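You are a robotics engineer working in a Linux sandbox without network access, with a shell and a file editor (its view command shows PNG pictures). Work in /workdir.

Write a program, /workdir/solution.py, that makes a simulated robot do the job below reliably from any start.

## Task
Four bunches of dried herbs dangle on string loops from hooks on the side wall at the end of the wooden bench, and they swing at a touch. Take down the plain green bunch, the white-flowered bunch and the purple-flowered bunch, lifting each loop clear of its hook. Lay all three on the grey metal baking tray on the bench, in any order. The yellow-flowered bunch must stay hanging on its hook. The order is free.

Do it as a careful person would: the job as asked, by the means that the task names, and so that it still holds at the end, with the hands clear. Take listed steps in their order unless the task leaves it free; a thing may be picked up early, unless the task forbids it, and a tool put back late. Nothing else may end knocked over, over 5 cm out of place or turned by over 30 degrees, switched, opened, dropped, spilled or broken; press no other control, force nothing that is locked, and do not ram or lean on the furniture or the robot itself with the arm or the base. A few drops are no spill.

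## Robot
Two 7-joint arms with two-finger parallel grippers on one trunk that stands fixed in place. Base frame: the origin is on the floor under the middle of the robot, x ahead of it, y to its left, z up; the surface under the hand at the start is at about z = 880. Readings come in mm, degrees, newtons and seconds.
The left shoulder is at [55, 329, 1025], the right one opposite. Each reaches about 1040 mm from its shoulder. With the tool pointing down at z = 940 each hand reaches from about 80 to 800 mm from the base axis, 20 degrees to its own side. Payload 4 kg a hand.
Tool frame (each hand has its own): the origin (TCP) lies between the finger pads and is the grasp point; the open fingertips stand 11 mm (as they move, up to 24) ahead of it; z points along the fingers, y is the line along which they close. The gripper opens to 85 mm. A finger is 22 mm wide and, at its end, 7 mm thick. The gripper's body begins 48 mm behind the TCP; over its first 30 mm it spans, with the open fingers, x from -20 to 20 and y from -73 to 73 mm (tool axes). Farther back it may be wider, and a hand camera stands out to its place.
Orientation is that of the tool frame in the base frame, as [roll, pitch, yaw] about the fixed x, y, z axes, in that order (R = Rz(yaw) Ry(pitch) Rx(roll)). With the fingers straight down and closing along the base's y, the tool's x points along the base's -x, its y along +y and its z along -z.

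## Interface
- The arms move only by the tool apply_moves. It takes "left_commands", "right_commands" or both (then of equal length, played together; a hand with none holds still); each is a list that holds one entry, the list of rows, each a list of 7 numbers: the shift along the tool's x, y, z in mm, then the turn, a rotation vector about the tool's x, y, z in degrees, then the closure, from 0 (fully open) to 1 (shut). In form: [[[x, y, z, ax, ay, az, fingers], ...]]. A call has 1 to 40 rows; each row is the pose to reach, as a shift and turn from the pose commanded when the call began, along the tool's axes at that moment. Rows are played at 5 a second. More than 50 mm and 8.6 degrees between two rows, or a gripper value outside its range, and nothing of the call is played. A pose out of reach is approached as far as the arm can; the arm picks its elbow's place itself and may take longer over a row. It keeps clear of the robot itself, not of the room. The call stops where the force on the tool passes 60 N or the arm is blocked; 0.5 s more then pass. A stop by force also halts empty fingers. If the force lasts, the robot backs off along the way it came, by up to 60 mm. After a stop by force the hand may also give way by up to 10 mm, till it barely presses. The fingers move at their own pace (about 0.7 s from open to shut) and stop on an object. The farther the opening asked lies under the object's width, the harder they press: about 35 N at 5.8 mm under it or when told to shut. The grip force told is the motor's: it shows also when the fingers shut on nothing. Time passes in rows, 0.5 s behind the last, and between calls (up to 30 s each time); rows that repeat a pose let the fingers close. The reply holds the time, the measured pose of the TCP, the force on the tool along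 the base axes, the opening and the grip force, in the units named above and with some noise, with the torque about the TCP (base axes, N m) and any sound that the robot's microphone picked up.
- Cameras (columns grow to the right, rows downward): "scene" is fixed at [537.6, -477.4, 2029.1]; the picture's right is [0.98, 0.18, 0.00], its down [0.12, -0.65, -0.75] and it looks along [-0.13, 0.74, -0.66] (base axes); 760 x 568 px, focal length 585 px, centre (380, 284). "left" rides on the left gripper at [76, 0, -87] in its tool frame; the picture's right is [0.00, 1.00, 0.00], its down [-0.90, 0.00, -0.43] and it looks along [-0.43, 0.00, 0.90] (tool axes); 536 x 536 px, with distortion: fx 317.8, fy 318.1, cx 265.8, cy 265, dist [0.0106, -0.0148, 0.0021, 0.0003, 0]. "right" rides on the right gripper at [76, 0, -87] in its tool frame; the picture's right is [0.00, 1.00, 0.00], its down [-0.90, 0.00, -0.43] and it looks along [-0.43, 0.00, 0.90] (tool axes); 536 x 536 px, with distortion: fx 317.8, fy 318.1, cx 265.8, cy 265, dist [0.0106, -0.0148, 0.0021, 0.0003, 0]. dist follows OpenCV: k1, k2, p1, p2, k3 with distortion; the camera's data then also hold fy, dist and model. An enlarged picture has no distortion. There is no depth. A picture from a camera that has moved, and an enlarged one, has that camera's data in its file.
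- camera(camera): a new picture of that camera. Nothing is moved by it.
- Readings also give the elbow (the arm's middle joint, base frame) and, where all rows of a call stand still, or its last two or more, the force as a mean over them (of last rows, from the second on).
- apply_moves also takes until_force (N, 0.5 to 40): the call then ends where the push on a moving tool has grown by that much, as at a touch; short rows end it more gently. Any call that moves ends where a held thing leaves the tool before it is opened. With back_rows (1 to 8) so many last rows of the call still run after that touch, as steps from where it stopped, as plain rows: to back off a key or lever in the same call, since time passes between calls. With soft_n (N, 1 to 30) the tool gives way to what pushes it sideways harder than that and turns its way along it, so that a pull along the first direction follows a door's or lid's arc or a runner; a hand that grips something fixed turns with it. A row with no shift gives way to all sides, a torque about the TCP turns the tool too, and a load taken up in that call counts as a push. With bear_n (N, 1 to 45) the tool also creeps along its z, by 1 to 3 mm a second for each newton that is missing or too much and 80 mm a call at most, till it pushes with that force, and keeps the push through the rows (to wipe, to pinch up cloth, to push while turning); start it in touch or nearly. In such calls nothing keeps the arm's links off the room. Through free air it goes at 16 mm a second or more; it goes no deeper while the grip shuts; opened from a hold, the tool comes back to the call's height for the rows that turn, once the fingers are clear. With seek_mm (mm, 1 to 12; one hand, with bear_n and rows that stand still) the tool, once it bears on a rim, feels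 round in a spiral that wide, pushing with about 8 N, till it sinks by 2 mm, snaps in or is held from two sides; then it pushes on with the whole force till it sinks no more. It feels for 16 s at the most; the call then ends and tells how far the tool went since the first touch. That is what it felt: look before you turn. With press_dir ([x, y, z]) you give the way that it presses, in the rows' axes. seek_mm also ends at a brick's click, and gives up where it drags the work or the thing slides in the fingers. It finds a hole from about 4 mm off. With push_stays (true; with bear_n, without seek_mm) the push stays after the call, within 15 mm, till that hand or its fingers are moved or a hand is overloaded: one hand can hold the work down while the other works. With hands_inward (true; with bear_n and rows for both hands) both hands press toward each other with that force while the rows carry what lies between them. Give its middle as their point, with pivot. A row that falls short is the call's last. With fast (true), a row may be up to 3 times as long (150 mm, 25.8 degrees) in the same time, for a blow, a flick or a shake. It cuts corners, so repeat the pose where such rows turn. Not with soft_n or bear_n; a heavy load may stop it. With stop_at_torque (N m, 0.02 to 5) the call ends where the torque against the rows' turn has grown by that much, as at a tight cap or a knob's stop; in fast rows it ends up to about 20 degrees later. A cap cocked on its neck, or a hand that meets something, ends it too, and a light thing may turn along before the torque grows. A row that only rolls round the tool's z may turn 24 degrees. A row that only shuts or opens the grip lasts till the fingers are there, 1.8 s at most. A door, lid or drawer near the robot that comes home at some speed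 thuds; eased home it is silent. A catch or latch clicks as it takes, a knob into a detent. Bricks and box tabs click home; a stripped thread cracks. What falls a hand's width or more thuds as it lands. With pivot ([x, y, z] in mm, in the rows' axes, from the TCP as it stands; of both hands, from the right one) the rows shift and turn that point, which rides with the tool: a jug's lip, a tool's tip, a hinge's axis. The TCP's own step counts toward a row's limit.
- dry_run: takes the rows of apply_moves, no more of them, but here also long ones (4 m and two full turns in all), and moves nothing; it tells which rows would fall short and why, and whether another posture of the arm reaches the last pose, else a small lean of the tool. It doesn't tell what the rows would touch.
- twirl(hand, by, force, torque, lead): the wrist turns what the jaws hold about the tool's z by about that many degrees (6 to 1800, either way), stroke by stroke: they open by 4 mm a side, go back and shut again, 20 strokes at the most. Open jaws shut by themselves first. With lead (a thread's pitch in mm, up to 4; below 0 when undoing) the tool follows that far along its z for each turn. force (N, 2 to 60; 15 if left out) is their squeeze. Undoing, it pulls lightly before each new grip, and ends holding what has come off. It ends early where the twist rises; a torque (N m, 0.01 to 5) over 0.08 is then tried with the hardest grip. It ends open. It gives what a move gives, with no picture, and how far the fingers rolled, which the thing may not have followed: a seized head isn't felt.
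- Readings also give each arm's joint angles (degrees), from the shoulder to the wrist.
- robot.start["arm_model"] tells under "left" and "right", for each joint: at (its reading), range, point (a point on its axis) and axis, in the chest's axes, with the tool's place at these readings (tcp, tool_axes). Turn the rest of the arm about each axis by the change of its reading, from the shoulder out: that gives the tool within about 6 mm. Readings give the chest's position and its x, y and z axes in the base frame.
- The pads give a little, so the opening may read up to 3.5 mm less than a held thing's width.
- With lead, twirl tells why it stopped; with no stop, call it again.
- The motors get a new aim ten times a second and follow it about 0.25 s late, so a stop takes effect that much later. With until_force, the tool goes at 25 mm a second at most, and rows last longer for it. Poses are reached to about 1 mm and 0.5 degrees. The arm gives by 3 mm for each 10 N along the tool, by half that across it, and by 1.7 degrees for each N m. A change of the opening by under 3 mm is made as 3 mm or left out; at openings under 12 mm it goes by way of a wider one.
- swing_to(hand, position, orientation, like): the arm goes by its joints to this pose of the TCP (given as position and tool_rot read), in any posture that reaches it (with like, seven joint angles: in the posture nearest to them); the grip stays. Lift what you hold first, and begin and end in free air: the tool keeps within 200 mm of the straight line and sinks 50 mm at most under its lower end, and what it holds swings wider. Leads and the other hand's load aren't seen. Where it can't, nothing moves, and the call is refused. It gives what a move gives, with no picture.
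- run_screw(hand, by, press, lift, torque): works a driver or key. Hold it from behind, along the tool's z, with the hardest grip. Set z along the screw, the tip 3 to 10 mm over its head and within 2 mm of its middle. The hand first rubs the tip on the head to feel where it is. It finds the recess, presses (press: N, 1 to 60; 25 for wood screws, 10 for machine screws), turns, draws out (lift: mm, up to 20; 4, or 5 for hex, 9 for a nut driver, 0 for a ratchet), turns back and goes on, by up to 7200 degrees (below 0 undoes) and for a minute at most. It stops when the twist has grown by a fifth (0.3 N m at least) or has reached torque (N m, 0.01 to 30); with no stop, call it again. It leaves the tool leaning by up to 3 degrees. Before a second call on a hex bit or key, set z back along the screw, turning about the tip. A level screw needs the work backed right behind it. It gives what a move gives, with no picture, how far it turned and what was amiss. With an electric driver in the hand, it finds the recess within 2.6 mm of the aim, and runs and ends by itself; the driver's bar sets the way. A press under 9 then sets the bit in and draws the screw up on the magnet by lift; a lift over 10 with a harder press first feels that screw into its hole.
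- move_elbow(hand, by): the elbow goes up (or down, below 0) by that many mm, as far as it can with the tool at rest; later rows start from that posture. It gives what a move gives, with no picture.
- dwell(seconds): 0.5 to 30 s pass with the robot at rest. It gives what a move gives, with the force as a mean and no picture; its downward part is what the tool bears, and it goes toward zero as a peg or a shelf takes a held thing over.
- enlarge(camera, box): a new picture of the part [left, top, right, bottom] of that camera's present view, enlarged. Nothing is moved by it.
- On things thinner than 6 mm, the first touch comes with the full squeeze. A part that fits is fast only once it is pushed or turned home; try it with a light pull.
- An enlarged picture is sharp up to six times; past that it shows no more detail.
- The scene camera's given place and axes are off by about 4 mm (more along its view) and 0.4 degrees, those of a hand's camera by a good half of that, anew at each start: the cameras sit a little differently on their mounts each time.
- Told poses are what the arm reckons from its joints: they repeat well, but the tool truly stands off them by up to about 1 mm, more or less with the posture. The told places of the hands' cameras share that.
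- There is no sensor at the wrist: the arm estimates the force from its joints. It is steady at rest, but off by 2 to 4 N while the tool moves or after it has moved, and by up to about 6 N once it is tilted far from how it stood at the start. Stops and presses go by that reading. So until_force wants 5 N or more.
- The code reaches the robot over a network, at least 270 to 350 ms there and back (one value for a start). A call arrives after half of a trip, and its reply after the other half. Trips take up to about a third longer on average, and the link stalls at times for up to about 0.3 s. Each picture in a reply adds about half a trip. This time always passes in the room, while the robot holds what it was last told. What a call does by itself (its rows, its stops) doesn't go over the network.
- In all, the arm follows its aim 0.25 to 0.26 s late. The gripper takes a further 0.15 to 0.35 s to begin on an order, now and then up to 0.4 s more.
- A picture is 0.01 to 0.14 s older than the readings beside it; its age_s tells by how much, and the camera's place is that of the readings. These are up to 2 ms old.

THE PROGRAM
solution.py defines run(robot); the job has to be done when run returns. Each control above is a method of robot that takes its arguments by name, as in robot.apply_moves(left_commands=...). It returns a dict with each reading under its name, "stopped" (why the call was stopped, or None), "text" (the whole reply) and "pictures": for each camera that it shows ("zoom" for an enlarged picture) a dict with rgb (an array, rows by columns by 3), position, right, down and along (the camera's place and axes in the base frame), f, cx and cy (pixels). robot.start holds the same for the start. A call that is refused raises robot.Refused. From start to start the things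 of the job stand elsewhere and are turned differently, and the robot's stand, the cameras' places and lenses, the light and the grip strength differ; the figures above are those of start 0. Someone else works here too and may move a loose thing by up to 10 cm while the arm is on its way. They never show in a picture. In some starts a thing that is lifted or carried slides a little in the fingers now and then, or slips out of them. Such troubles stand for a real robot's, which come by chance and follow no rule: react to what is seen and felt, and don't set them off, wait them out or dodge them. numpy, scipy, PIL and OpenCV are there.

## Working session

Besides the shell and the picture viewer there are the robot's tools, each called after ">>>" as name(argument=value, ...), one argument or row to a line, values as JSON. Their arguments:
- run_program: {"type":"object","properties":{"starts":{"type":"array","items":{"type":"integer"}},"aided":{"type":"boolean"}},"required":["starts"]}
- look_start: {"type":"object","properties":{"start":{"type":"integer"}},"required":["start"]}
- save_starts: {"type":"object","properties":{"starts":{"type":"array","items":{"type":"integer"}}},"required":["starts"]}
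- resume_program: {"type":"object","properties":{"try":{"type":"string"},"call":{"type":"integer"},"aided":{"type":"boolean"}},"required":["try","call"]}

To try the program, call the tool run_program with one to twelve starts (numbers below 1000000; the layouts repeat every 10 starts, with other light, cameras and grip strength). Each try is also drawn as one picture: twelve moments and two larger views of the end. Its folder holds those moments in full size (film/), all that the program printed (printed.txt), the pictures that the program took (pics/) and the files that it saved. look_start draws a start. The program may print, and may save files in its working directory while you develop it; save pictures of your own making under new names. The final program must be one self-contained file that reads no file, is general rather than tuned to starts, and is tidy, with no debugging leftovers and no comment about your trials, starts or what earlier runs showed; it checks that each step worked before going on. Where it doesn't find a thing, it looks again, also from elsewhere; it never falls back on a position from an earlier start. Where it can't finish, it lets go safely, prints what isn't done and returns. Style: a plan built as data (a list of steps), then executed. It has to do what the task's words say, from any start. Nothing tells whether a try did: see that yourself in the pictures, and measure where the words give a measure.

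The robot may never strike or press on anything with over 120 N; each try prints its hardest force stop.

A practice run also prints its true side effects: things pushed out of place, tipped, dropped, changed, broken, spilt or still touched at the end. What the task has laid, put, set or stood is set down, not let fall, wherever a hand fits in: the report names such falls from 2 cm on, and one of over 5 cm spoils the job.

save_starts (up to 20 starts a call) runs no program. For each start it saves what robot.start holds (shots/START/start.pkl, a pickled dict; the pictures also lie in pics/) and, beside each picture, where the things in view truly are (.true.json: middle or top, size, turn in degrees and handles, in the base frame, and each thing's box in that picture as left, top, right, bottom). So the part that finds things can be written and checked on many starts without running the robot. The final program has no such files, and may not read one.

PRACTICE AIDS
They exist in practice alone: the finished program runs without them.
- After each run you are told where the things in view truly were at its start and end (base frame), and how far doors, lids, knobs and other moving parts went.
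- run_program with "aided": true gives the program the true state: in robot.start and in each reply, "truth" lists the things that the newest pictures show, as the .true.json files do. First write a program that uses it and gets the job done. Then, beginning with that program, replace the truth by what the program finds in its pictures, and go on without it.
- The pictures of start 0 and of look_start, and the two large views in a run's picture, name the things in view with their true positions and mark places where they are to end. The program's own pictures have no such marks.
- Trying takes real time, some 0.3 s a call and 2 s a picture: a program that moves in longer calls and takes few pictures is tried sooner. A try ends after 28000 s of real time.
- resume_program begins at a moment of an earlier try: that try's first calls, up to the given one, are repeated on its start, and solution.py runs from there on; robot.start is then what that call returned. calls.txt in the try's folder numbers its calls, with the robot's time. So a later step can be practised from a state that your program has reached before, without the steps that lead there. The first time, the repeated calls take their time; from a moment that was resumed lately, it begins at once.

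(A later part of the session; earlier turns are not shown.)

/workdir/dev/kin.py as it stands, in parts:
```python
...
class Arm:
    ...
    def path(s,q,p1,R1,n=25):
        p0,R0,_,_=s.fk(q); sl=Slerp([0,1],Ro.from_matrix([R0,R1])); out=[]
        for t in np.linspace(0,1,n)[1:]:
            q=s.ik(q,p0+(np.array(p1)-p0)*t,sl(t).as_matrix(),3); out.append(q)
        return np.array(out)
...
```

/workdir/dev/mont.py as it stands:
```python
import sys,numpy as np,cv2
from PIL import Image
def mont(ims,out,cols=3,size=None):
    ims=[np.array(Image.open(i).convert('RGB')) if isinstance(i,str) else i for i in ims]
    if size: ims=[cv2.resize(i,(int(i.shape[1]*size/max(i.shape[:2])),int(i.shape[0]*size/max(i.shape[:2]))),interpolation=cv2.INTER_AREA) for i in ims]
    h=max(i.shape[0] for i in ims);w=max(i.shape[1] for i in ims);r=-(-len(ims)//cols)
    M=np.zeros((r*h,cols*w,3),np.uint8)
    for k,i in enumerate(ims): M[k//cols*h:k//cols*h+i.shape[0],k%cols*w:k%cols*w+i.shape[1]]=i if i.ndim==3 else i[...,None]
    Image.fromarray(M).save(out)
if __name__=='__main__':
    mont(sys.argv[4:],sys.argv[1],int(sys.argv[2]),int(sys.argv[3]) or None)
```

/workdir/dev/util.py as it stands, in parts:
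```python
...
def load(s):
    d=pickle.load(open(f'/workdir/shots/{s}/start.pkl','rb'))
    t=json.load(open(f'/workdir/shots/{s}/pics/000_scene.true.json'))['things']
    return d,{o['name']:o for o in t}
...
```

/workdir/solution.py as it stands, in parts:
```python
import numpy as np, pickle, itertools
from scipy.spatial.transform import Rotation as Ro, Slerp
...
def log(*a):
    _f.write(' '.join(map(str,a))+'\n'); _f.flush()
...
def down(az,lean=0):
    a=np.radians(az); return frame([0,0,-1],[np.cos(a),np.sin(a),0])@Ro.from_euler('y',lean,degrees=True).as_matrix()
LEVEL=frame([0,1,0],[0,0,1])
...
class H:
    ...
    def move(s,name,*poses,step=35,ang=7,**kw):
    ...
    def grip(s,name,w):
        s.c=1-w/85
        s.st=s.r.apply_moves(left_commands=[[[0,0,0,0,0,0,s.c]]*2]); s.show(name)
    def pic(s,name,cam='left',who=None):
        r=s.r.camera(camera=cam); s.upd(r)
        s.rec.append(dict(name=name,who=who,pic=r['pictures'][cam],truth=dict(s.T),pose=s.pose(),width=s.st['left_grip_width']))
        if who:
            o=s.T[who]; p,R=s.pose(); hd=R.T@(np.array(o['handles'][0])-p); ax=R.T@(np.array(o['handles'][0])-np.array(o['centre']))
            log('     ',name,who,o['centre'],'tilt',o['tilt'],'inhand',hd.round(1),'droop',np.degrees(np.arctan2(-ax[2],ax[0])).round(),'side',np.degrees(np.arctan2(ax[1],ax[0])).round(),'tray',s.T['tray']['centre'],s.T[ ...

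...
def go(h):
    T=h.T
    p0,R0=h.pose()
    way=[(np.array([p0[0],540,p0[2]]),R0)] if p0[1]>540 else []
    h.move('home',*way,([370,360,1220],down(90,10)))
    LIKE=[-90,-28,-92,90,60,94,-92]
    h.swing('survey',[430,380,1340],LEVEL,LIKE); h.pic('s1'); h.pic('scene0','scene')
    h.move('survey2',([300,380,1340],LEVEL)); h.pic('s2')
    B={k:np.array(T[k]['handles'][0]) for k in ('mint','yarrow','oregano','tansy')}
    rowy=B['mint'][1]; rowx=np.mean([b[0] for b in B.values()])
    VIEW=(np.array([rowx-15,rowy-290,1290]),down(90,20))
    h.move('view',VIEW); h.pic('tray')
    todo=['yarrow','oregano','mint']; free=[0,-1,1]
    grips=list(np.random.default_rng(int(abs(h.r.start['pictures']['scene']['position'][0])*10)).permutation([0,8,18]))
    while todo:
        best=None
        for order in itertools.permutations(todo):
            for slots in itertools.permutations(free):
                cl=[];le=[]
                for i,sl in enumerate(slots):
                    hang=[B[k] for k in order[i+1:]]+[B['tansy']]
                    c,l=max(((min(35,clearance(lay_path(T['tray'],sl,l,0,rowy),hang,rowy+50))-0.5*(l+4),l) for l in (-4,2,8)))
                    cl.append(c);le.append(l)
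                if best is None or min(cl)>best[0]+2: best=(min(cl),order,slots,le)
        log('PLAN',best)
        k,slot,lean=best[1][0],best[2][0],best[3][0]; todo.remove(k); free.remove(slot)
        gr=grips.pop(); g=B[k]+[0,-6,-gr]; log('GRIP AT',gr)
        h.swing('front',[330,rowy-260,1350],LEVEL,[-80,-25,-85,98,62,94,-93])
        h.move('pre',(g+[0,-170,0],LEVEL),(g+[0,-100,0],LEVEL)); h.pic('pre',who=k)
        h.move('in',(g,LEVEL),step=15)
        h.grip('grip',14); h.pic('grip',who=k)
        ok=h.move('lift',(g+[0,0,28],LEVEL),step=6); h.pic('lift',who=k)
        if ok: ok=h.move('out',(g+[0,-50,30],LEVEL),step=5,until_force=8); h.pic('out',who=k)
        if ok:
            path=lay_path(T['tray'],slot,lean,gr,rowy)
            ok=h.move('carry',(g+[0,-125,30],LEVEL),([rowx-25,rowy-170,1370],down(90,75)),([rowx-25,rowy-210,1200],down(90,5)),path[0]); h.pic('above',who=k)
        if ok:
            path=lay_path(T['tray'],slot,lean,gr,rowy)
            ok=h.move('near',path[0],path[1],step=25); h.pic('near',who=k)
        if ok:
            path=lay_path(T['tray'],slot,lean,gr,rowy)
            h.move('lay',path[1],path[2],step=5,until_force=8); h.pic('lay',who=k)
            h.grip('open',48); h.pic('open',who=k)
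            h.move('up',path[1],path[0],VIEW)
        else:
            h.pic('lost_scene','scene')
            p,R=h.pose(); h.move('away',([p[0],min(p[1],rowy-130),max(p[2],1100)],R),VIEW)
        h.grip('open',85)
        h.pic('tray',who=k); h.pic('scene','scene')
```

>>> run_program(
  starts=[4,0,2,7,5,3],
  aided=true,
)

```text
start 4: the program ran to its end; ended at 137 s after 74 calls; force stops 0; side effects: none; picture: runs/004_start4/film.png
truly, at the start (base frame, mm): dried mint bunch middle [140.0, 680.0, 1295.0], turned 0.0 degrees; baking tray middle [296.0, 510.0, 889.0], turned 88.0 degrees; dried yarrow bunch middle [270.0, 680.0, 1295.0], turned 0.0 degrees; dried oregano bunch middle [400.0, 680.0, 1295.0], turned 0.0 degrees; dried tansy bunch middle [530.0, 680.0, 1295.0], turned 0.0 degrees; pitter plunger middle [350.0, -490.0, 1045.0], slid to -0.0 (shut 0.0, open 36.0); jar steriliser lid middle [568.0, -200.0, 1104.0], turned to -0.0 degrees (shut 0.0, open 92.0); cherry middle [292.0, -368.0, 894.0], turned 86.0 degrees; cherry pitter middle [357.0, -490.0, 942.0], turned -90.0 degrees; cherry middle [278.0, -352.0, 894.0], turned 176.0 degrees; cherry middle [279.0, -384.0, 894.0], turned -6.0 degrees; cherry middle [266.0, -369.0, 894.0], turned -103.0 degrees; cherry saucer middle [280.0, -370.0, 888.0], turned -90.0 degrees; jar steriliser switch middle [424.0, -172.0, 914.0], turned to -12.0 degrees (shut -12.0, open 12.0); washed jar middle [280.0, -150.0, 939.0], turned -90.0 degrees; jar steriliser middle [571.0, -200.0, 985.0], turned -90.0 degrees
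truly, at the end (base frame, mm): dried mint bunch middle [371.0, 512.0, 909.0], turned 5.0 degrees; baking tray middle [296.0, 510.0, 889.0], turned 88.0 degrees; dried yarrow bunch middle [223.0, 520.0, 909.0], turned -8.0 degrees; dried oregano bunch middle [298.0, 516.0, 909.0], turned -5.0 degrees; dried tansy bunch middle [530.0, 680.0, 1295.0], turned 0.0 degrees; pitter plunger middle [350.0, -490.0, 1045.0], slid to -0.0 (shut 0.0, open 36.0); jar steriliser lid middle [568.0, -200.0, 1104.0], turned to -0.0 degrees (shut 0.0, open 92.0); cherry middle [292.0, -368.0, 894.0], turned 86.0 degrees; cherry pitter middle [357.0, -490.0, 942.0], turned -90.0 degrees; cherry middle [278.0, -352.0, 894.0], turned 176.0 degrees; cherry middle [279.0, -384.0, 894.0], turned -6.0 degrees; cherry middle [266.0, -369.0, 894.0], turned -103.0 degrees; cherry saucer middle [280.0, -370.0, 888.0], turned -90.0 degrees; jar steriliser switch middle [424.0, -172.0, 914.0], turned to -12.0 degrees (shut -12.0, open 12.0); washed jar middle [280.0, -150.0, 939.0], turned -90.0 degrees; jar steriliser middle [571.0, -200.0, 985.0], turned -90.0 degrees
truly, parts that move: pitter plunger slides from 0 (shut) to 36 (open) mm: -0 at the start, -0 to -0 on the way, -0 at the end; jar steriliser lid turns from 0 (shut) to 92 (open) degrees: -0 at the start, -0 to -0 on the way, -0 at the end; jar steriliser switch turns from -12 (shut) to 12 (open) degrees: -12 at the start, -12 to -12 on the way, -12 at the end; seamer lever turns from 0 (shut) to 85 (open) degrees: -0 at the start, -0 to -0 on the way, -0 at the end; seamer ram slides from 0 (shut) to 40 (open) mm: 0 at the start, 0 to 0 on the way, 0 at the end
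solution.py:75: UserWarning: Gimbal lock detected. Setting third angle to zero since it is not possible to uniquely determine all angles.
  try: go(h)

start 0: the program ran to its end; ended at 138 s after 74 calls; force stops 0; side effects: none; picture: runs/004_start0/film.png
truly, at the start (base frame, mm): dried mint bunch middle [190.0, 780.0, 1295.0], turned 0.0 degrees; baking tray middle [453.0, 290.0, 889.0], turned -83.0 degrees; dried yarrow bunch middle [320.0, 780.0, 1295.0], turned 0.0 degrees; dried oregano bunch middle [450.0, 780.0, 1295.0], turned 0.0 degrees; dried tansy bunch middle [580.0, 780.0, 1295.0], turned 0.0 degrees; pitter plunger middle [400.0, -390.0, 1045.0], slid to -0.0 (shut 0.0, open 36.0); cherry pitter middle [407.0, -390.0, 942.0], turned -90.0 degrees; cherry middle [329.0, -284.0, 894.0], turned -6.0 degrees; cherry middle [342.0, -268.0, 894.0], turned 86.0 degrees; cherry middle [316.0, -269.0, 894.0], turned -103.0 degrees; cherry middle [328.0, -252.0, 894.0], turned 176.0 degrees; cherry saucer middle [330.0, -270.0, 888.0], turned -90.0 degrees; jar steriliser lid middle [618.0, -100.0, 1104.0], turned to -0.0 degrees (shut 0.0, open 92.0); washed jar middle [330.0, -50.0, 939.0], turned -90.0 degrees; jar steriliser switch middle [474.0, -72.0, 914.0], turned to -12.0 degrees (shut -12.0, open 12.0); jar steriliser middle [621.0, -100.0, 985.0], turned -90.0 degrees
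truly, at the end (base frame, mm): dried mint bunch middle [379.0, 289.0, 909.0], turned 0.0 degrees; baking tray middle [453.0, 290.0, 889.0], turned -83.0 degrees; dried yarrow bunch middle [460.0, 296.0, 909.0], turned 7.0 degrees; dried oregano bunch middle [523.0, 307.0, 909.0], turned 15.0 degrees; dried tansy bunch middle [580.0, 780.0, 1295.0], turned 0.0 degrees; pitter plunger middle [400.0, -390.0, 1045.0], slid to -0.0 (shut 0.0, open 36.0); cherry pitter middle [407.0, -390.0, 942.0], turned -90.0 degrees; cherry middle [329.0, -284.0, 894.0], turned -6.0 degrees; cherry middle [342.0, -268.0, 894.0], turned 86.0 degrees; cherry middle [316.0, -269.0, 894.0], turned -103.0 degrees; cherry middle [328.0, -252.0, 894.0], turned 176.0 degrees; cherry saucer middle [330.0, -270.0, 888.0], turned -90.0 degrees; jar steriliser lid middle [618.0, -100.0, 1104.0], turned to -0.0 degrees (shut 0.0, open 92.0); seamer lever middle [670.0, 652.0, 1218.0], turned to -0.0 degrees (shut 0.0, open 85.0); washed jar middle [330.0, -50.0, 939.0], turned -90.0 degrees; jar steriliser switch middle [474.0, -72.0, 914.0], turned to -12.0 degrees (shut -12.0, open 12.0)
truly, parts that move: pitter plunger slides from 0 (shut) to 36 (open) mm: -0 at the start, -0 to -0 on the way, -0 at the end; jar steriliser lid turns from 0 (shut) to 92 (open) degrees: -0 at the start, -0 to -0 on the way, -0 at the end; jar steriliser switch turns from -12 (shut) to 12 (open) degrees: -12 at the start, -12 to -12 on the way, -12 at the end; capper ram slides from 0 (shut) to 35 (open) mm: 0 at the start, 0 to 0 on the way, 0 at the end; capper lever turns from 0 (shut) to 85 (open) degrees: -0 at the start, -0 to -0 on the way, -0 at the end; seamer lever turns from 0 (shut) to 85 (open)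 degrees: -0 at the start, -0 to -0 on the way, -0 at the end; seamer ram slides from 0 (shut) to 40 (open) mm: 0 at the start, 0 to 0 on the way, 0 at the end
solution.py:75: UserWarning: Gimbal lock detected. Setting third angle to zero since it is not possible to uniquely determine all angles.
  try: go(h)

start 2: the program ran to its end; ended at 145 s after 74 calls; force stops 0; side effects: none; picture: runs/004_start2/film.png
truly, at the start (base frame, mm): dried mint bunch middle [140.0, 780.0, 1295.0], turned 0.0 degrees; baking tray middle [320.0, 349.0, 889.0], turned 2.0 degrees; dried yarrow bunch middle [270.0, 780.0, 1295.0], turned 0.0 degrees; dried oregano bunch middle [400.0, 780.0, 1295.0], turned 0.0 degrees; dried tansy bunch middle [530.0, 780.0, 1295.0], turned 0.0 degrees; pitter plunger middle [350.0, -390.0, 1045.0], slid to -0.0 (shut 0.0, open 36.0); cherry pitter middle [357.0, -390.0, 942.0], turned -90.0 degrees; cherry middle [292.0, -268.0, 894.0], turned 86.0 degrees; cherry middle [279.0, -284.0, 894.0], turned -6.0 degrees; cherry middle [266.0, -269.0, 894.0], turned -103.0 degrees; cherry middle [278.0, -252.0, 894.0], turned 176.0 degrees; cherry saucer middle [280.0, -270.0, 888.0], turned -90.0 degrees; seamer ram middle [590.0, 504.0, 1060.0], slid to 0.0 (shut 0.0, open 40.0); seamer lever middle [620.0, 464.0, 1218.0], turned to -0.0 degrees (shut 0.0, open 85.0); capper ram middle [650.0, 230.0, 1154.0], slid to 0.0 (shut 0.0, open 35.0); jar steriliser lid middle [568.0, -100.0, 1104.0], turned to -0.0 degrees (shut 0.0, open 92.0)
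truly, at the end (base frame, mm): dried mint bunch middle [324.0, 415.0, 910.0], turned -95.0 degrees; baking tray middle [320.0, 349.0, 889.0], turned 2.0 degrees; dried yarrow bunch middle [325.0, 341.0, 909.0], turned -87.0 degrees; dried oregano bunch middle [331.0, 276.0, 909.0], turned -80.0 degrees; dried tansy bunch middle [530.0, 780.0, 1295.0], turned 0.0 degrees; pitter plunger middle [350.0, -390.0, 1045.0], slid to -0.0 (shut 0.0, open 36.0); cherry pitter middle [357.0, -390.0, 942.0], turned -90.0 degrees; cherry middle [292.0, -268.0, 894.0], turned 86.0 degrees; cherry middle [279.0, -284.0, 894.0], turned -6.0 degrees; cherry middle [266.0, -269.0, 894.0], turned -103.0 degrees; cherry middle [278.0, -252.0, 894.0], turned 176.0 degrees; cherry saucer middle [280.0, -270.0, 888.0], turned -90.0 degrees; jar steriliser lid middle [568.0, -100.0, 1104.0], turned to -0.0 degrees (shut 0.0, open 92.0); jar steriliser switch middle [424.0, -72.0, 914.0], turned to -12.0 degrees (shut -12.0, open 12.0); seamer ram middle [590.0, 504.0, 1060.0], slid to 0.0 (shut 0.0, open 40.0); washed jar middle [280.0, -50.0, 939.0], turned -90.0 degrees
truly, parts that move: pitter plunger slides from 0 (shut) to 36 (open) mm: -0 at the start, -0 to -0 on the way, -0 at the end; seamer ram slides from 0 (shut) to 40 (open) mm: 0 at the start, 0 to 0 on the way, 0 at the end; seamer lever turns from 0 (shut) to 85 (open) degrees: -0 at the start, -0 to -0 on the way, -0 at the end; capper ram slides from 0 (shut) to 35 (open) mm: 0 at the start, 0 to 0 on the way, 0 at the end; jar steriliser lid turns from 0 (shut) to 92 (open) degrees: -0 at the start, -0 to -0 on the way, -0 at the end; capper lever turns from 0 (shut) to 85 (open) degrees: -0 at the start, -0 to -0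 on the way, -0 at the end; jar steriliser switch turns from -12 (shut) to 12 (open) degrees: -12 at the start, -12 to -12 on the way, -12 at the end; seamer crank turns from 0 (shut) to 360 (open) degrees: -0 at the start, -0 to -0 on the way, -0 at the end
solution.py:75: UserWarning: Gimbal lock detected. Setting third angle to zero since it is not possible to uniquely determine all angles.
  try: go(h)

start 7: the program ran to its end; ended at 137 s after 74 calls; force stops 0; side effects: none; picture: runs/004_start7/film.png
truly, at the start (base frame, mm): dried mint bunch middle [140.0, 680.0, 1295.0], turned 0.0 degrees; baking tray middle [328.0, 467.0, 889.0], turned -84.0 degrees; dried yarrow bunch middle [270.0, 680.0, 1295.0], turned 0.0 degrees; dried oregano bunch middle [400.0, 680.0, 1295.0], turned 0.0 degrees; dried tansy bunch middle [530.0, 680.0, 1295.0], turned 0.0 degrees; pitter plunger middle [350.0, -490.0, 1045.0], slid to -0.0 (shut 0.0, open 36.0); jar steriliser lid middle [568.0, -200.0, 1104.0], turned to -0.0 degrees (shut 0.0, open 92.0); cherry middle [292.0, -368.0, 894.0], turned 86.0 degrees; cherry pitter middle [357.0, -490.0, 942.0], turned -90.0 degrees; cherry middle [278.0, -352.0, 894.0], turned 176.0 degrees; cherry middle [279.0, -384.0, 894.0], turned -6.0 degrees; cherry middle [266.0, -369.0, 894.0], turned -103.0 degrees; cherry saucer middle [280.0, -370.0, 888.0], turned -90.0 degrees; jar steriliser switch middle [424.0, -172.0, 914.0], turned to -12.0 degrees (shut -12.0, open 12.0); washed jar middle [280.0, -150.0, 939.0], turned -90.0 degrees; jar steriliser middle [571.0, -200.0, 985.0], turned -90.0 degrees
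truly, at the end (base frame, mm): dried mint bunch middle [400.0, 483.0, 909.0], turned 14.0 degrees; baking tray middle [328.0, 467.0, 889.0], turned -84.0 degrees; dried yarrow bunch middle [255.0, 467.0, 909.0], turned -1.0 degrees; dried oregano bunch middle [335.0, 473.0, 909.0], turned 5.0 degrees; dried tansy bunch middle [530.0, 680.0, 1295.0], turned 0.0 degrees; pitter plunger middle [350.0, -490.0, 1045.0], slid to -0.0 (shut 0.0, open 36.0); jar steriliser lid middle [568.0, -200.0, 1104.0], turned to -0.0 degrees (shut 0.0, open 92.0); cherry middle [292.0, -368.0, 894.0], turned 86.0 degrees; cherry pitter middle [357.0, -490.0, 942.0], turned -90.0 degrees; cherry middle [278.0, -352.0, 894.0], turned 176.0 degrees; cherry middle [279.0, -384.0, 894.0], turned -6.0 degrees; cherry middle [266.0, -369.0, 894.0], turned -103.0 degrees; cherry saucer middle [280.0, -370.0, 888.0], turned -90.0 degrees; jar steriliser switch middle [424.0, -172.0, 914.0], turned to -12.0 degrees (shut -12.0, open 12.0); washed jar middle [280.0, -150.0, 939.0], turned -90.0 degrees; jar steriliser middle [571.0, -200.0, 985.0], turned -90.0 degrees
truly, parts that move: pitter plunger slides from 0 (shut) to 36 (open) mm: -0 at the start, -0 to -0 on the way, -0 at the end; jar steriliser lid turns from 0 (shut) to 92 (open) degrees: -0 at the start, -0 to -0 on the way, -0 at the end; jar steriliser switch turns from -12 (shut) to 12 (open) degrees: -12 at the start, -12 to -12 on the way, -12 at the end; seamer lever turns from 0 (shut) to 85 (open) degrees: -0 at the start, -0 to -0 on the way, -0 at the end; seamer ram slides from 0 (shut) to 40 (open) mm: 0 at the start, 0 to 0 on the way, 0 at the end
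solution.py:75: UserWarning: Gimbal lock detected. Setting third angle to zero since it is not possible to uniquely determine all angles.
  try: go(h)

start 5: the program ran to its end; ended at 135 s after 74 calls; force stops 0; side effects: oregano bunch broken; picture: runs/004_start5/film.png
truly, at the start (base frame, mm): dried mint bunch middle [240.0, 730.0, 1295.0], turned 0.0 degrees; baking tray middle [423.0, 364.0, 889.0], turned 88.0 degrees; dried yarrow bunch middle [370.0, 730.0, 1295.0], turned 0.0 degrees; dried oregano bunch middle [500.0, 730.0, 1295.0], turned 0.0 degrees; dried tansy bunch middle [630.0, 730.0, 1295.0], turned 0.0 degrees; pitter plunger middle [450.0, -440.0, 1045.0], slid to -0.0 (shut 0.0, open 36.0); cherry middle [379.0, -334.0, 894.0], turned -6.0 degrees; cherry middle [366.0, -319.0, 894.0], turned -103.0 degrees; cherry middle [392.0, -318.0, 894.0], turned 86.0 degrees; cherry middle [378.0, -302.0, 894.0], turned 176.0 degrees; cherry saucer middle [380.0, -320.0, 888.0], turned -90.0 degrees; cherry pitter middle [457.0, -440.0, 942.0], turned -90.0 degrees; washed jar middle [380.0, -100.0, 939.0], turned -90.0 degrees; jar steriliser switch middle [524.0, -122.0, 914.0], turned to -12.0 degrees (shut -12.0, open 12.0); jar steriliser lid middle [668.0, -150.0, 1104.0], turned to -0.0 degrees (shut 0.0, open 92.0); washed jar middle [380.0, 0.0, 939.0], turned -90.0 degrees
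truly, at the end (base frame, mm): dried mint bunch middle [352.0, 375.0, 909.0], turned -10.0 degrees; baking tray middle [423.0, 364.0, 889.0], turned 88.0 degrees; dried yarrow bunch middle [423.0, 370.0, 909.0], turned 2.0 degrees; dried oregano bunch middle [495.0, 370.0, 909.0], turned 6.0 degrees; dried tansy bunch middle [630.0, 730.0, 1295.0], turned 0.0 degrees; pitter plunger middle [450.0, -440.0, 1045.0], slid to -0.0 (shut 0.0, open 36.0); cherry middle [379.0, -334.0, 894.0], turned -6.0 degrees; cherry middle [366.0, -319.0, 894.0], turned -103.0 degrees; cherry middle [392.0, -318.0, 894.0], turned 86.0 degrees; cherry middle [378.0, -302.0, 894.0], turned 176.0 degrees; cherry saucer middle [380.0, -320.0, 888.0], turned -90.0 degrees; cherry pitter middle [457.0, -440.0, 942.0], turned -90.0 degrees; washed jar middle [380.0, -100.0, 939.0], turned -90.0 degrees; seamer lever middle [720.0, 503.0, 1218.0], turned to -0.0 degrees (shut 0.0, open 85.0); jar steriliser switch middle [524.0, -122.0, 914.0], turned to -12.0 degrees (shut -12.0, open 12.0); jar steriliser lid middle [668.0, -150.0, 1104.0], turned to -0.0 degrees (shut 0.0, open 92.0)
truly, parts that move: pitter plunger slides from 0 (shut) to 36 (open) mm: -0 at the start, -0 to -0 on the way, -0 at the end; jar steriliser switch turns from -12 (shut) to 12 (open) degrees: -12 at the start, -12 to -12 on the way, -12 at the end; jar steriliser lid turns from 0 (shut) to 92 (open) degrees: -0 at the start, -0 to -0 on the way, -0 at the end; seamer lever turns from 0 (shut) to 85 (open) degrees: -0 at the start, -0 to -0 on the way, -0 at the end; seamer ram slides from 0 (shut) to 40 (open) mm: 0 at the start, 0 to 0 on the way, 0 at the end
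solution.py:75: UserWarning: Gimbal lock detected. Setting third angle to zero since it is not possible to uniquely determine all angles.
  try: go(h)

start 3: the program ran to its end; ended at 144 s after 74 calls; force stops 0; side effects: none; picture: runs/004_start3/film.png
truly, at the start (base frame, mm): dried mint bunch middle [190.0, 680.0, 1295.0], turned 0.0 degrees; baking tray middle [410.0, 219.0, 889.0], turned 61.0 degrees; dried yarrow bunch middle [320.0, 680.0, 1295.0], turned 0.0 degrees; dried oregano bunch middle [450.0, 680.0, 1295.0], turned 0.0 degrees; dried tansy bunch middle [580.0, 680.0, 1295.0], turned 0.0 degrees; pitter plunger middle [400.0, -490.0, 1045.0], slid to -0.0 (shut 0.0, open 36.0); cherry middle [342.0, -368.0, 894.0], turned 86.0 degrees; cherry middle [328.0, -352.0, 894.0], turned 176.0 degrees; cherry middle [329.0, -384.0, 894.0], turned -6.0 degrees; cherry middle [316.0, -369.0, 894.0], turned -103.0 degrees; cherry saucer middle [330.0, -370.0, 888.0], turned -90.0 degrees; cherry pitter middle [407.0, -490.0, 942.0], turned -90.0 degrees; washed jar middle [330.0, -150.0, 939.0], turned -90.0 degrees; jar steriliser lid middle [618.0, -200.0, 1104.0], turned to -0.0 degrees (shut 0.0, open 92.0); jar steriliser switch middle [474.0, -172.0, 914.0], turned to -12.0 degrees (shut -12.0, open 12.0); jar steriliser middle [621.0, -200.0, 985.0], turned -90.0 degrees
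truly, at the end (base frame, mm): dried mint bunch middle [349.0, 261.0, 909.0], turned -36.0 degrees; baking tray middle [410.0, 219.0, 889.0], turned 61.0 degrees; dried yarrow bunch middle [421.0, 219.0, 909.0], turned -30.0 degrees; dried oregano bunch middle [479.0, 190.0, 909.0], turned -22.0 degrees; dried tansy bunch middle [580.0, 680.0, 1295.0], turned 0.0 degrees; pitter plunger middle [400.0, -490.0, 1045.0], slid to -0.0 (shut 0.0, open 36.0); cherry middle [342.0, -368.0, 894.0], turned 86.0 degrees; cherry middle [328.0, -352.0, 894.0], turned 176.0 degrees; cherry middle [329.0, -384.0, 894.0], turned -6.0 degrees; cherry middle [316.0, -369.0, 894.0], turned -103.0 degrees; cherry saucer middle [330.0, -370.0, 888.0], turned -90.0 degrees; cherry pitter middle [407.0, -490.0, 942.0], turned -90.0 degrees; washed jar middle [330.0, -150.0, 939.0], turned -90.0 degrees; jar steriliser lid middle [618.0, -200.0, 1104.0], turned to -0.0 degrees (shut 0.0, open 92.0); jar steriliser switch middle [474.0, -172.0, 914.0], turned to -12.0 degrees (shut -12.0, open 12.0); seamer lever middle [670.0, 516.0, 1218.0], turned to -0.0 degrees (shut 0.0, open 85.0)
truly, parts that move: pitter plunger slides from 0 (shut) to 36 (open) mm: -0 at the start, -0 to -0 on the way, -0 at the end; jar steriliser lid turns from 0 (shut) to 92 (open) degrees: -0 at the start, -0 to -0 on the way, -0 at the end; jar steriliser switch turns from -12 (shut) to 12 (open) degrees: -12 at the start, -12 to -12 on the way, -12 at the end; seamer lever turns from 0 (shut) to 85 (open) degrees: -0 at the start, -0 to -0 on the way, -0 at the end; capper ram slides from 0 (shut) to 35 (open) mm: 0 at the start, 0 to 0 on the way, 0 at the end
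solution.py:75: UserWarning: Gimbal lock detected. Setting third angle to zero since it is not possible to uniquely determine all angles.
  try: go(h)
```

```bash
cd /workdir; for s in 4 0 2 7 5 3; do echo "== $s"; python3 - <<EOF
import re
out=''
for l in open('runs/004_start$s/log.txt'):
    w=l.split()
    if l.startswith('GRIP AT'): out+='\n'+l.strip()
    elif w[0] in('grip','carry','lay') and not l.startswith(' '):
        m=re.search(r' w (\S+) (\S+)',l); out+=f' {w[0]}:{m[1]}mm/{m[2]}N'
    elif l.startswith('     ') and w[0] in ('out','above','lay'):
        m=re.search(r'inhand (\[.*?\]) droop (\S+)',l); out+=f' <{w[1][:3]} {",".join(m[1].strip("[]").split())} d{m[2]}>'
    elif 'MISS' in l or 'TEXT' in l or 'REF' in l: out+=' !!'+l.strip()[:70] if 'no touch' not in l and 'until' not in l and 'mean' not in l else ''
print(out.strip())
EOF
done; grep -h TEXT runs/004*/log.txt | cut -c1-150| sed 's/[0-9.]\+/N/g' | sort | uniq -c
```

```text
== 4
GRIP AT 8 grip:25.9mm/36.0N <yar 7.9,-0.5,6.9 d-0.0> carry:25.9mm/35.8N <yar 7.6,-0.3,6.8 d-0.0> lay:25.2mm/33.2N <yar 3.3,-0.5,10.2 d-15.0>
GRIP AT 18 grip:29.5mm/36.9N <ore 18.5,-0.1,6.2 d0.0> carry:27.5mm/36.5N <ore 12.7,0.3,4.6 d1.0> lay:27.5mm/36.5N <ore 11.3,-0.,11.6 d-15.0>
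GRIP AT 0 grip:23.2mm/35.9N <min -0.7,-0.9,7.6 d-1.0> carry:21.2mm/27.7N <min -7.6,-0.9,6.2 d4.0> lay:20.9mm/27.1N <min -8.6,-0.6,7. d-9.0>
== 0
GRIP AT 18 grip:29.2mm/35.3N <yar 17.5,-0.6,6.9 d0.0> carry:29.2mm/34.7N <yar 18.3,-0.1,6.7 d0.0> lay:29.2mm/34.8N <yar 17.3,0.3,8.9 d-3.0>
GRIP AT 0 grip:23.8mm/27.8N <ore 0.1,0.2,6.1 d0.0> carry:23.8mm/27.5N <ore -0.,-0.4,5.8 d1.0> lay:23.8mm/27.5N <ore 0.2,-0.4,6.4 d-2.0>
GRIP AT 8 grip:26.1mm/35.2N <min 7.4,-0.4,7.1 d-0.0> carry:26.1mm/34.7N <min 8.,-0.5,6.7 d1.0> lay:26.1mm/34.4N <min 7.9,0.1,7.6 d-3.0>
== 2
GRIP AT 0 grip:24.8mm/24.4N <yar -1.,-0.1,6.8 d-0.0> carry:25.1mm/25.6N <yar -1.2,0.3,5.9 d2.0> lay:25.1mm/25.7N <yar -0.7,-0.3,6.4 d-2.0>
GRIP AT 8 grip:26.5mm/27.5N <ore 8.9,-0.2,6.6 d-0.0> carry:25.9mm/27.6N <ore 6.5,-0.4,4.3 d6.0> lay:25.9mm/27.8N <ore 7.5,-0.1,7.7 d-3.0>
GRIP AT 18 grip:29.7mm/28.5N <min 17.1,0.,7. d-0.0> carry:29.2mm/28.2N <min 15.8,0.,4.3 d5.0> lay:28.9mm/27.3N <min 16.2,-0.5,8.1 d-3.0>
== 7
GRIP AT 18 grip:29.5mm/29.7N <yar 18.4,-0.,7.1 d0.0> carry:29.5mm/29.5N <yar 18.4,0.1,6.7 d1.0> lay:29.5mm/30.1N <yar 18.5,-0.2,8.6 d-3.0>
GRIP AT 0 grip:24.1mm/26.0N <ore 0.4,0.3,7.2 d0.0> carry:24.1mm/25.4N <ore 0.3,0.5,6.4 d1.0> lay:24.1mm/25.4N <ore 0.6,-0.2,7.1 d-2.0>
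GRIP AT 8 grip:25.9mm/29.1N <min 7.1,-0.8,6.4 d0.0> carry:25.9mm/29.2N <min 7.5,-0.9,6.7 d-0.0> lay:25.9mm/29.5N <min 7.6,0.4,6.6 d-2.0>
== 5
GRIP AT 8 grip:26.0mm/39.7N <yar 8.4,0.1,6.2 d0.0> carry:26.0mm/39.8N <yar 9.2,-0.1,5.3 d1.0> lay:26.0mm/39.7N <yar 8.4,0.1,6.3 d-2.0>
GRIP AT 18 grip:27.6mm/40.0N <ore 19.1,-0.5,7.6 d-1.0> carry:27.2mm/39.8N <ore 19.3,-0.,6.7 d-0.0> lay:27.2mm/39.9N <ore 18.8,-0.2,8.4 d-3.0>
GRIP AT 0 grip:22.8mm/36.2N <min 0.7,-0.5,6.7 d0.0> carry:22.8mm/36.3N <min 0.3,-0.2,6.5 d-0.0> lay:22.8mm/35.9N <min 0.2,-0.2,6.6 d-2.0>
== 3
GRIP AT 8 grip:26.0mm/35.8N <yar 7.5,0.4,6.9 d-0.0> carry:25.2mm/33.4N <yar 3.9,1.6,5.8 d2.0> lay:25.2mm/33.2N <yar 4.2,1.,7.1 d-2.0>
GRIP AT 0 grip:23.6mm/35.2N <ore -0.2,0.3,5.3 d0.0> carry:22.4mm/32.0N <ore -3.6,-0.4,4.9 d4.0> lay:22.4mm/31.1N <ore -3.9,0.5,5.5 d-2.0>
GRIP AT 18 grip:29.6mm/36.8N <min 18.3,0.,7.9 d-1.0> carry:27.2mm/36.6N <min 10.7,0.2,6. d1.0> lay:27.2mm/37.0N <min 11.,0.8,8.2 d-3.0>
```

```bash
cd /workdir/dev && cp ../solution.py aided_v1.py && python3 -c "
import pickle
from mont import *
ims=[]
for s in (0,2,7,5):
    rec=pickle.load(open(f'../runs/004_start{s}/rec.pkl','rb'))
    g=lambda n:[r['pic']['rgb'] for r in rec if r['name']==n]
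    ims+=[g('s1')[0],g('tray')[0],g('above')[2],g('tray')[-1]]
mont(ims,'a.png',4,400)
"
```

```text
(no output)
```

View /workdir/dev/a.png

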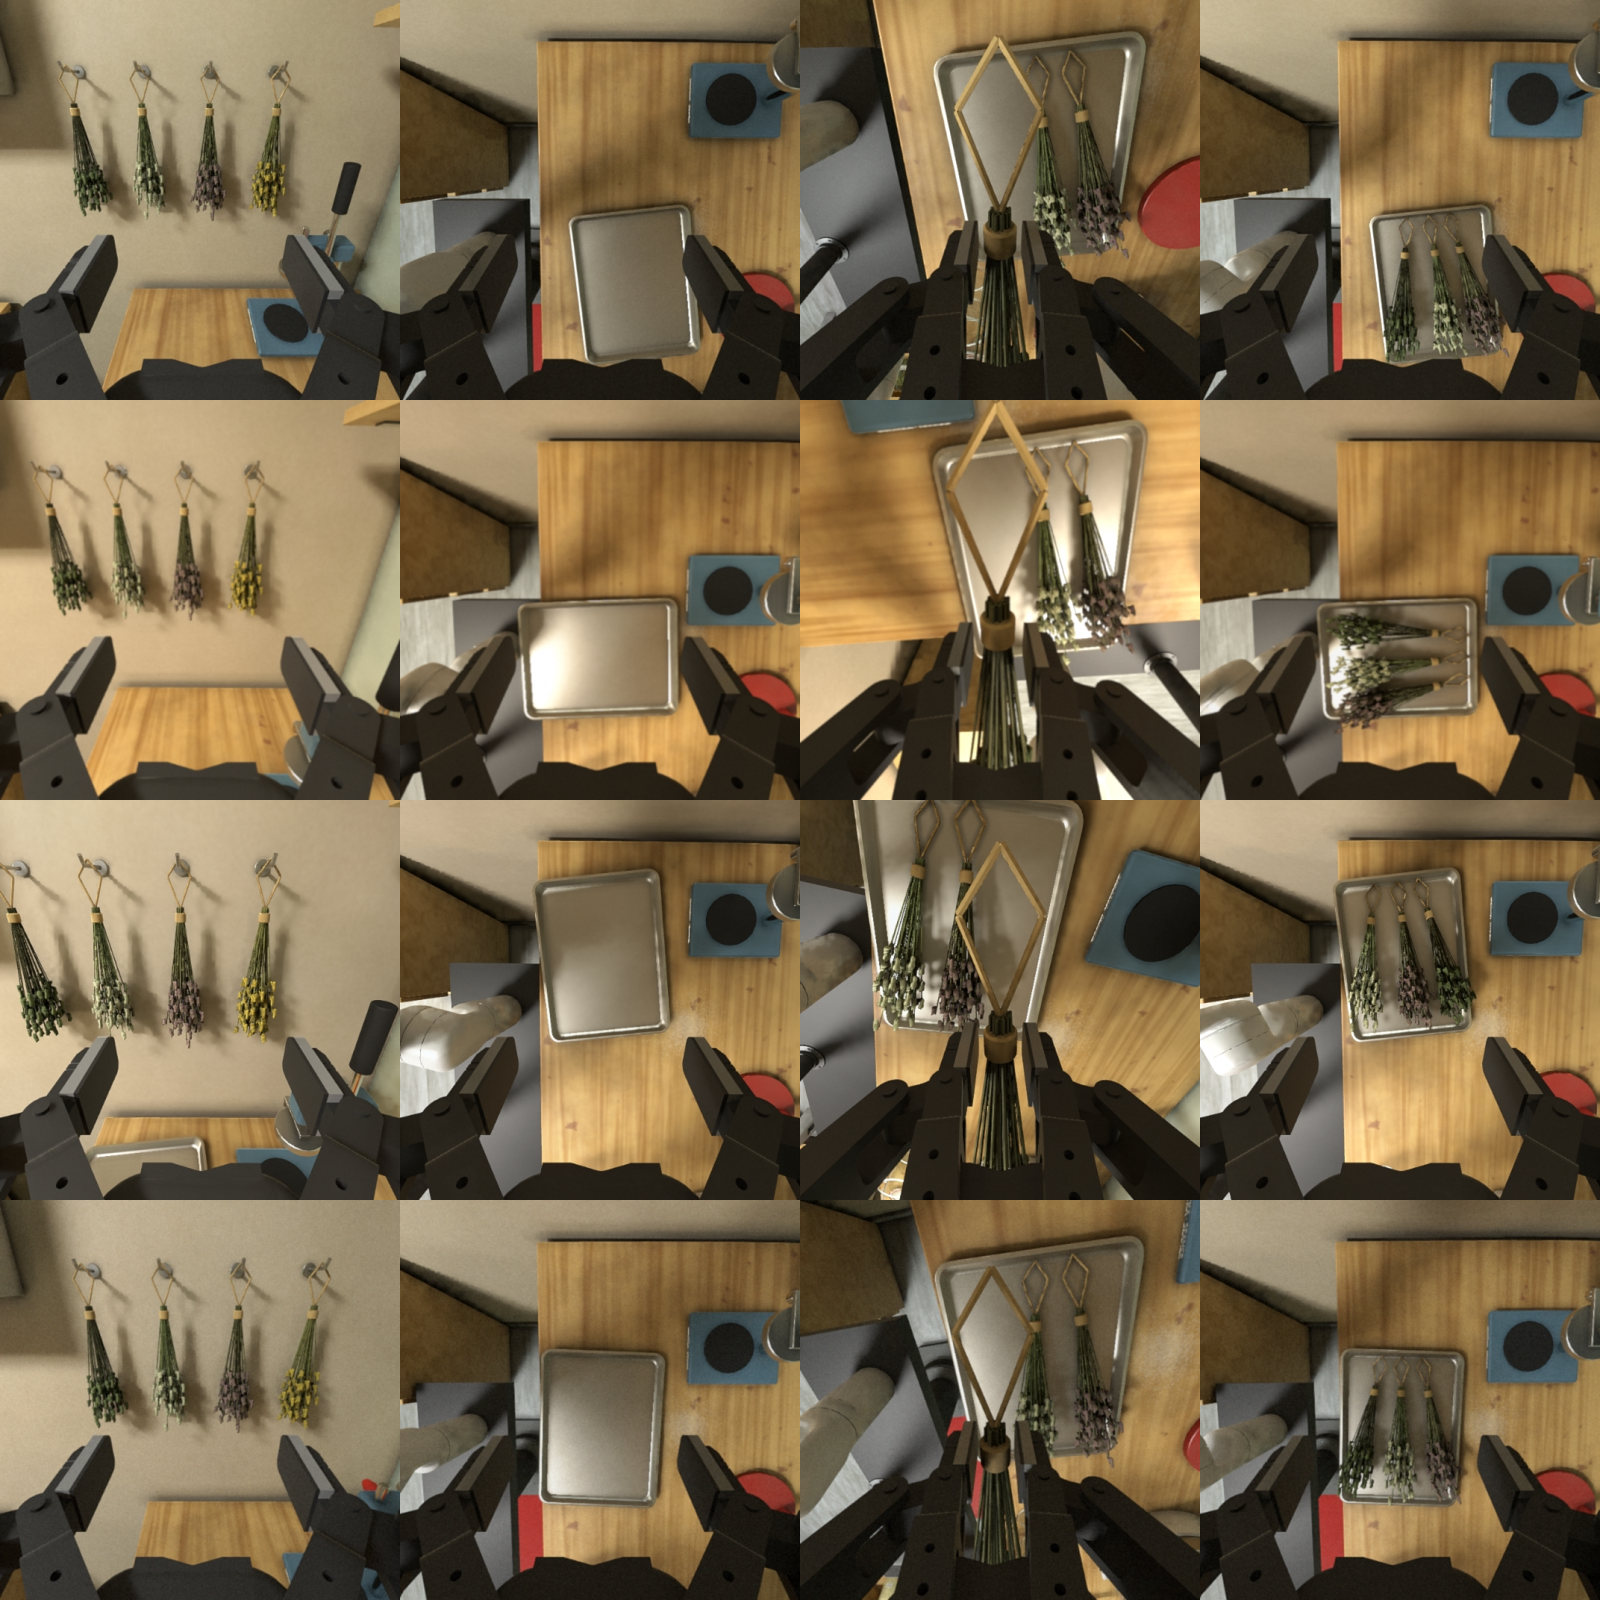

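```bash
cd /workdir && python3 - <<'EOF'
s=open('solution.py').read()
s=s.replace("import numpy as np, pickle, itertools","import numpy as np, pickle, itertools, warnings\nwarnings.simplefilter('ignore')")
s=s.replace("permutation([0,8,18])","permutation([23,21,19])")
s=s.replace("gr=grips.pop(); g=B[k]+[0,-6,-gr]; log('GRIP AT',gr)","ask=float(grips.pop()); gr=3; g=B[k]+[0,-6,-gr]; log('GRIP AT',ask)")
s=s.replace("h.grip('grip',14); h.pic('grip',who=k)","h.grip('grip',ask); h.tight(); h.pic('grip',who=k)")
s=s.replace("    def pic(s,","""    def tight(s):
        for i in range(3):
            if s.st['left_gripper_force']<14 and (1-s.c)*85>15: s.grip('grip',(1-s.c)*85-3.1)
    def pic(s,""")
s=s.replace("""ok=h.move('carry',(g+[0,-125,30],LEVEL),([rowx-25,rowy-170,1370],down(90,75)),([rowx-25,rowy-210,1200],down(90,5)),path[0]); h.pic('above',who=k)""",
"""ok=h.move('carry',(g+[0,-125,30],LEVEL),([rowx-25,rowy-170,1370],down(90,75)))
        if ok:
            h.tight(); ok=h.move('carry',([rowx-25,rowy-210,1200],down(90,5)),path[0]); h.pic('above',who=k)
        if ok: h.tight()""")
s=s.replace("h.pic('lift',who=k)","").replace("; h.pic('lay',who=k)","").replace("h.pic('tray',who=k); h.pic('scene','scene')","h.pic('tray',who=k)").replace("; h.pic('scene0','scene')","")
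s=s.replace("[430,380,1340]","[420,350,1340]").replace("[300,380,1340]","[320,350,1340]")
open('solution.py','w').write(s)
EOF
grep -n "lift" solution.py
```

```text
112:        ok=h.move('lift',(g+[0,0,28],LEVEL),step=6); 
```

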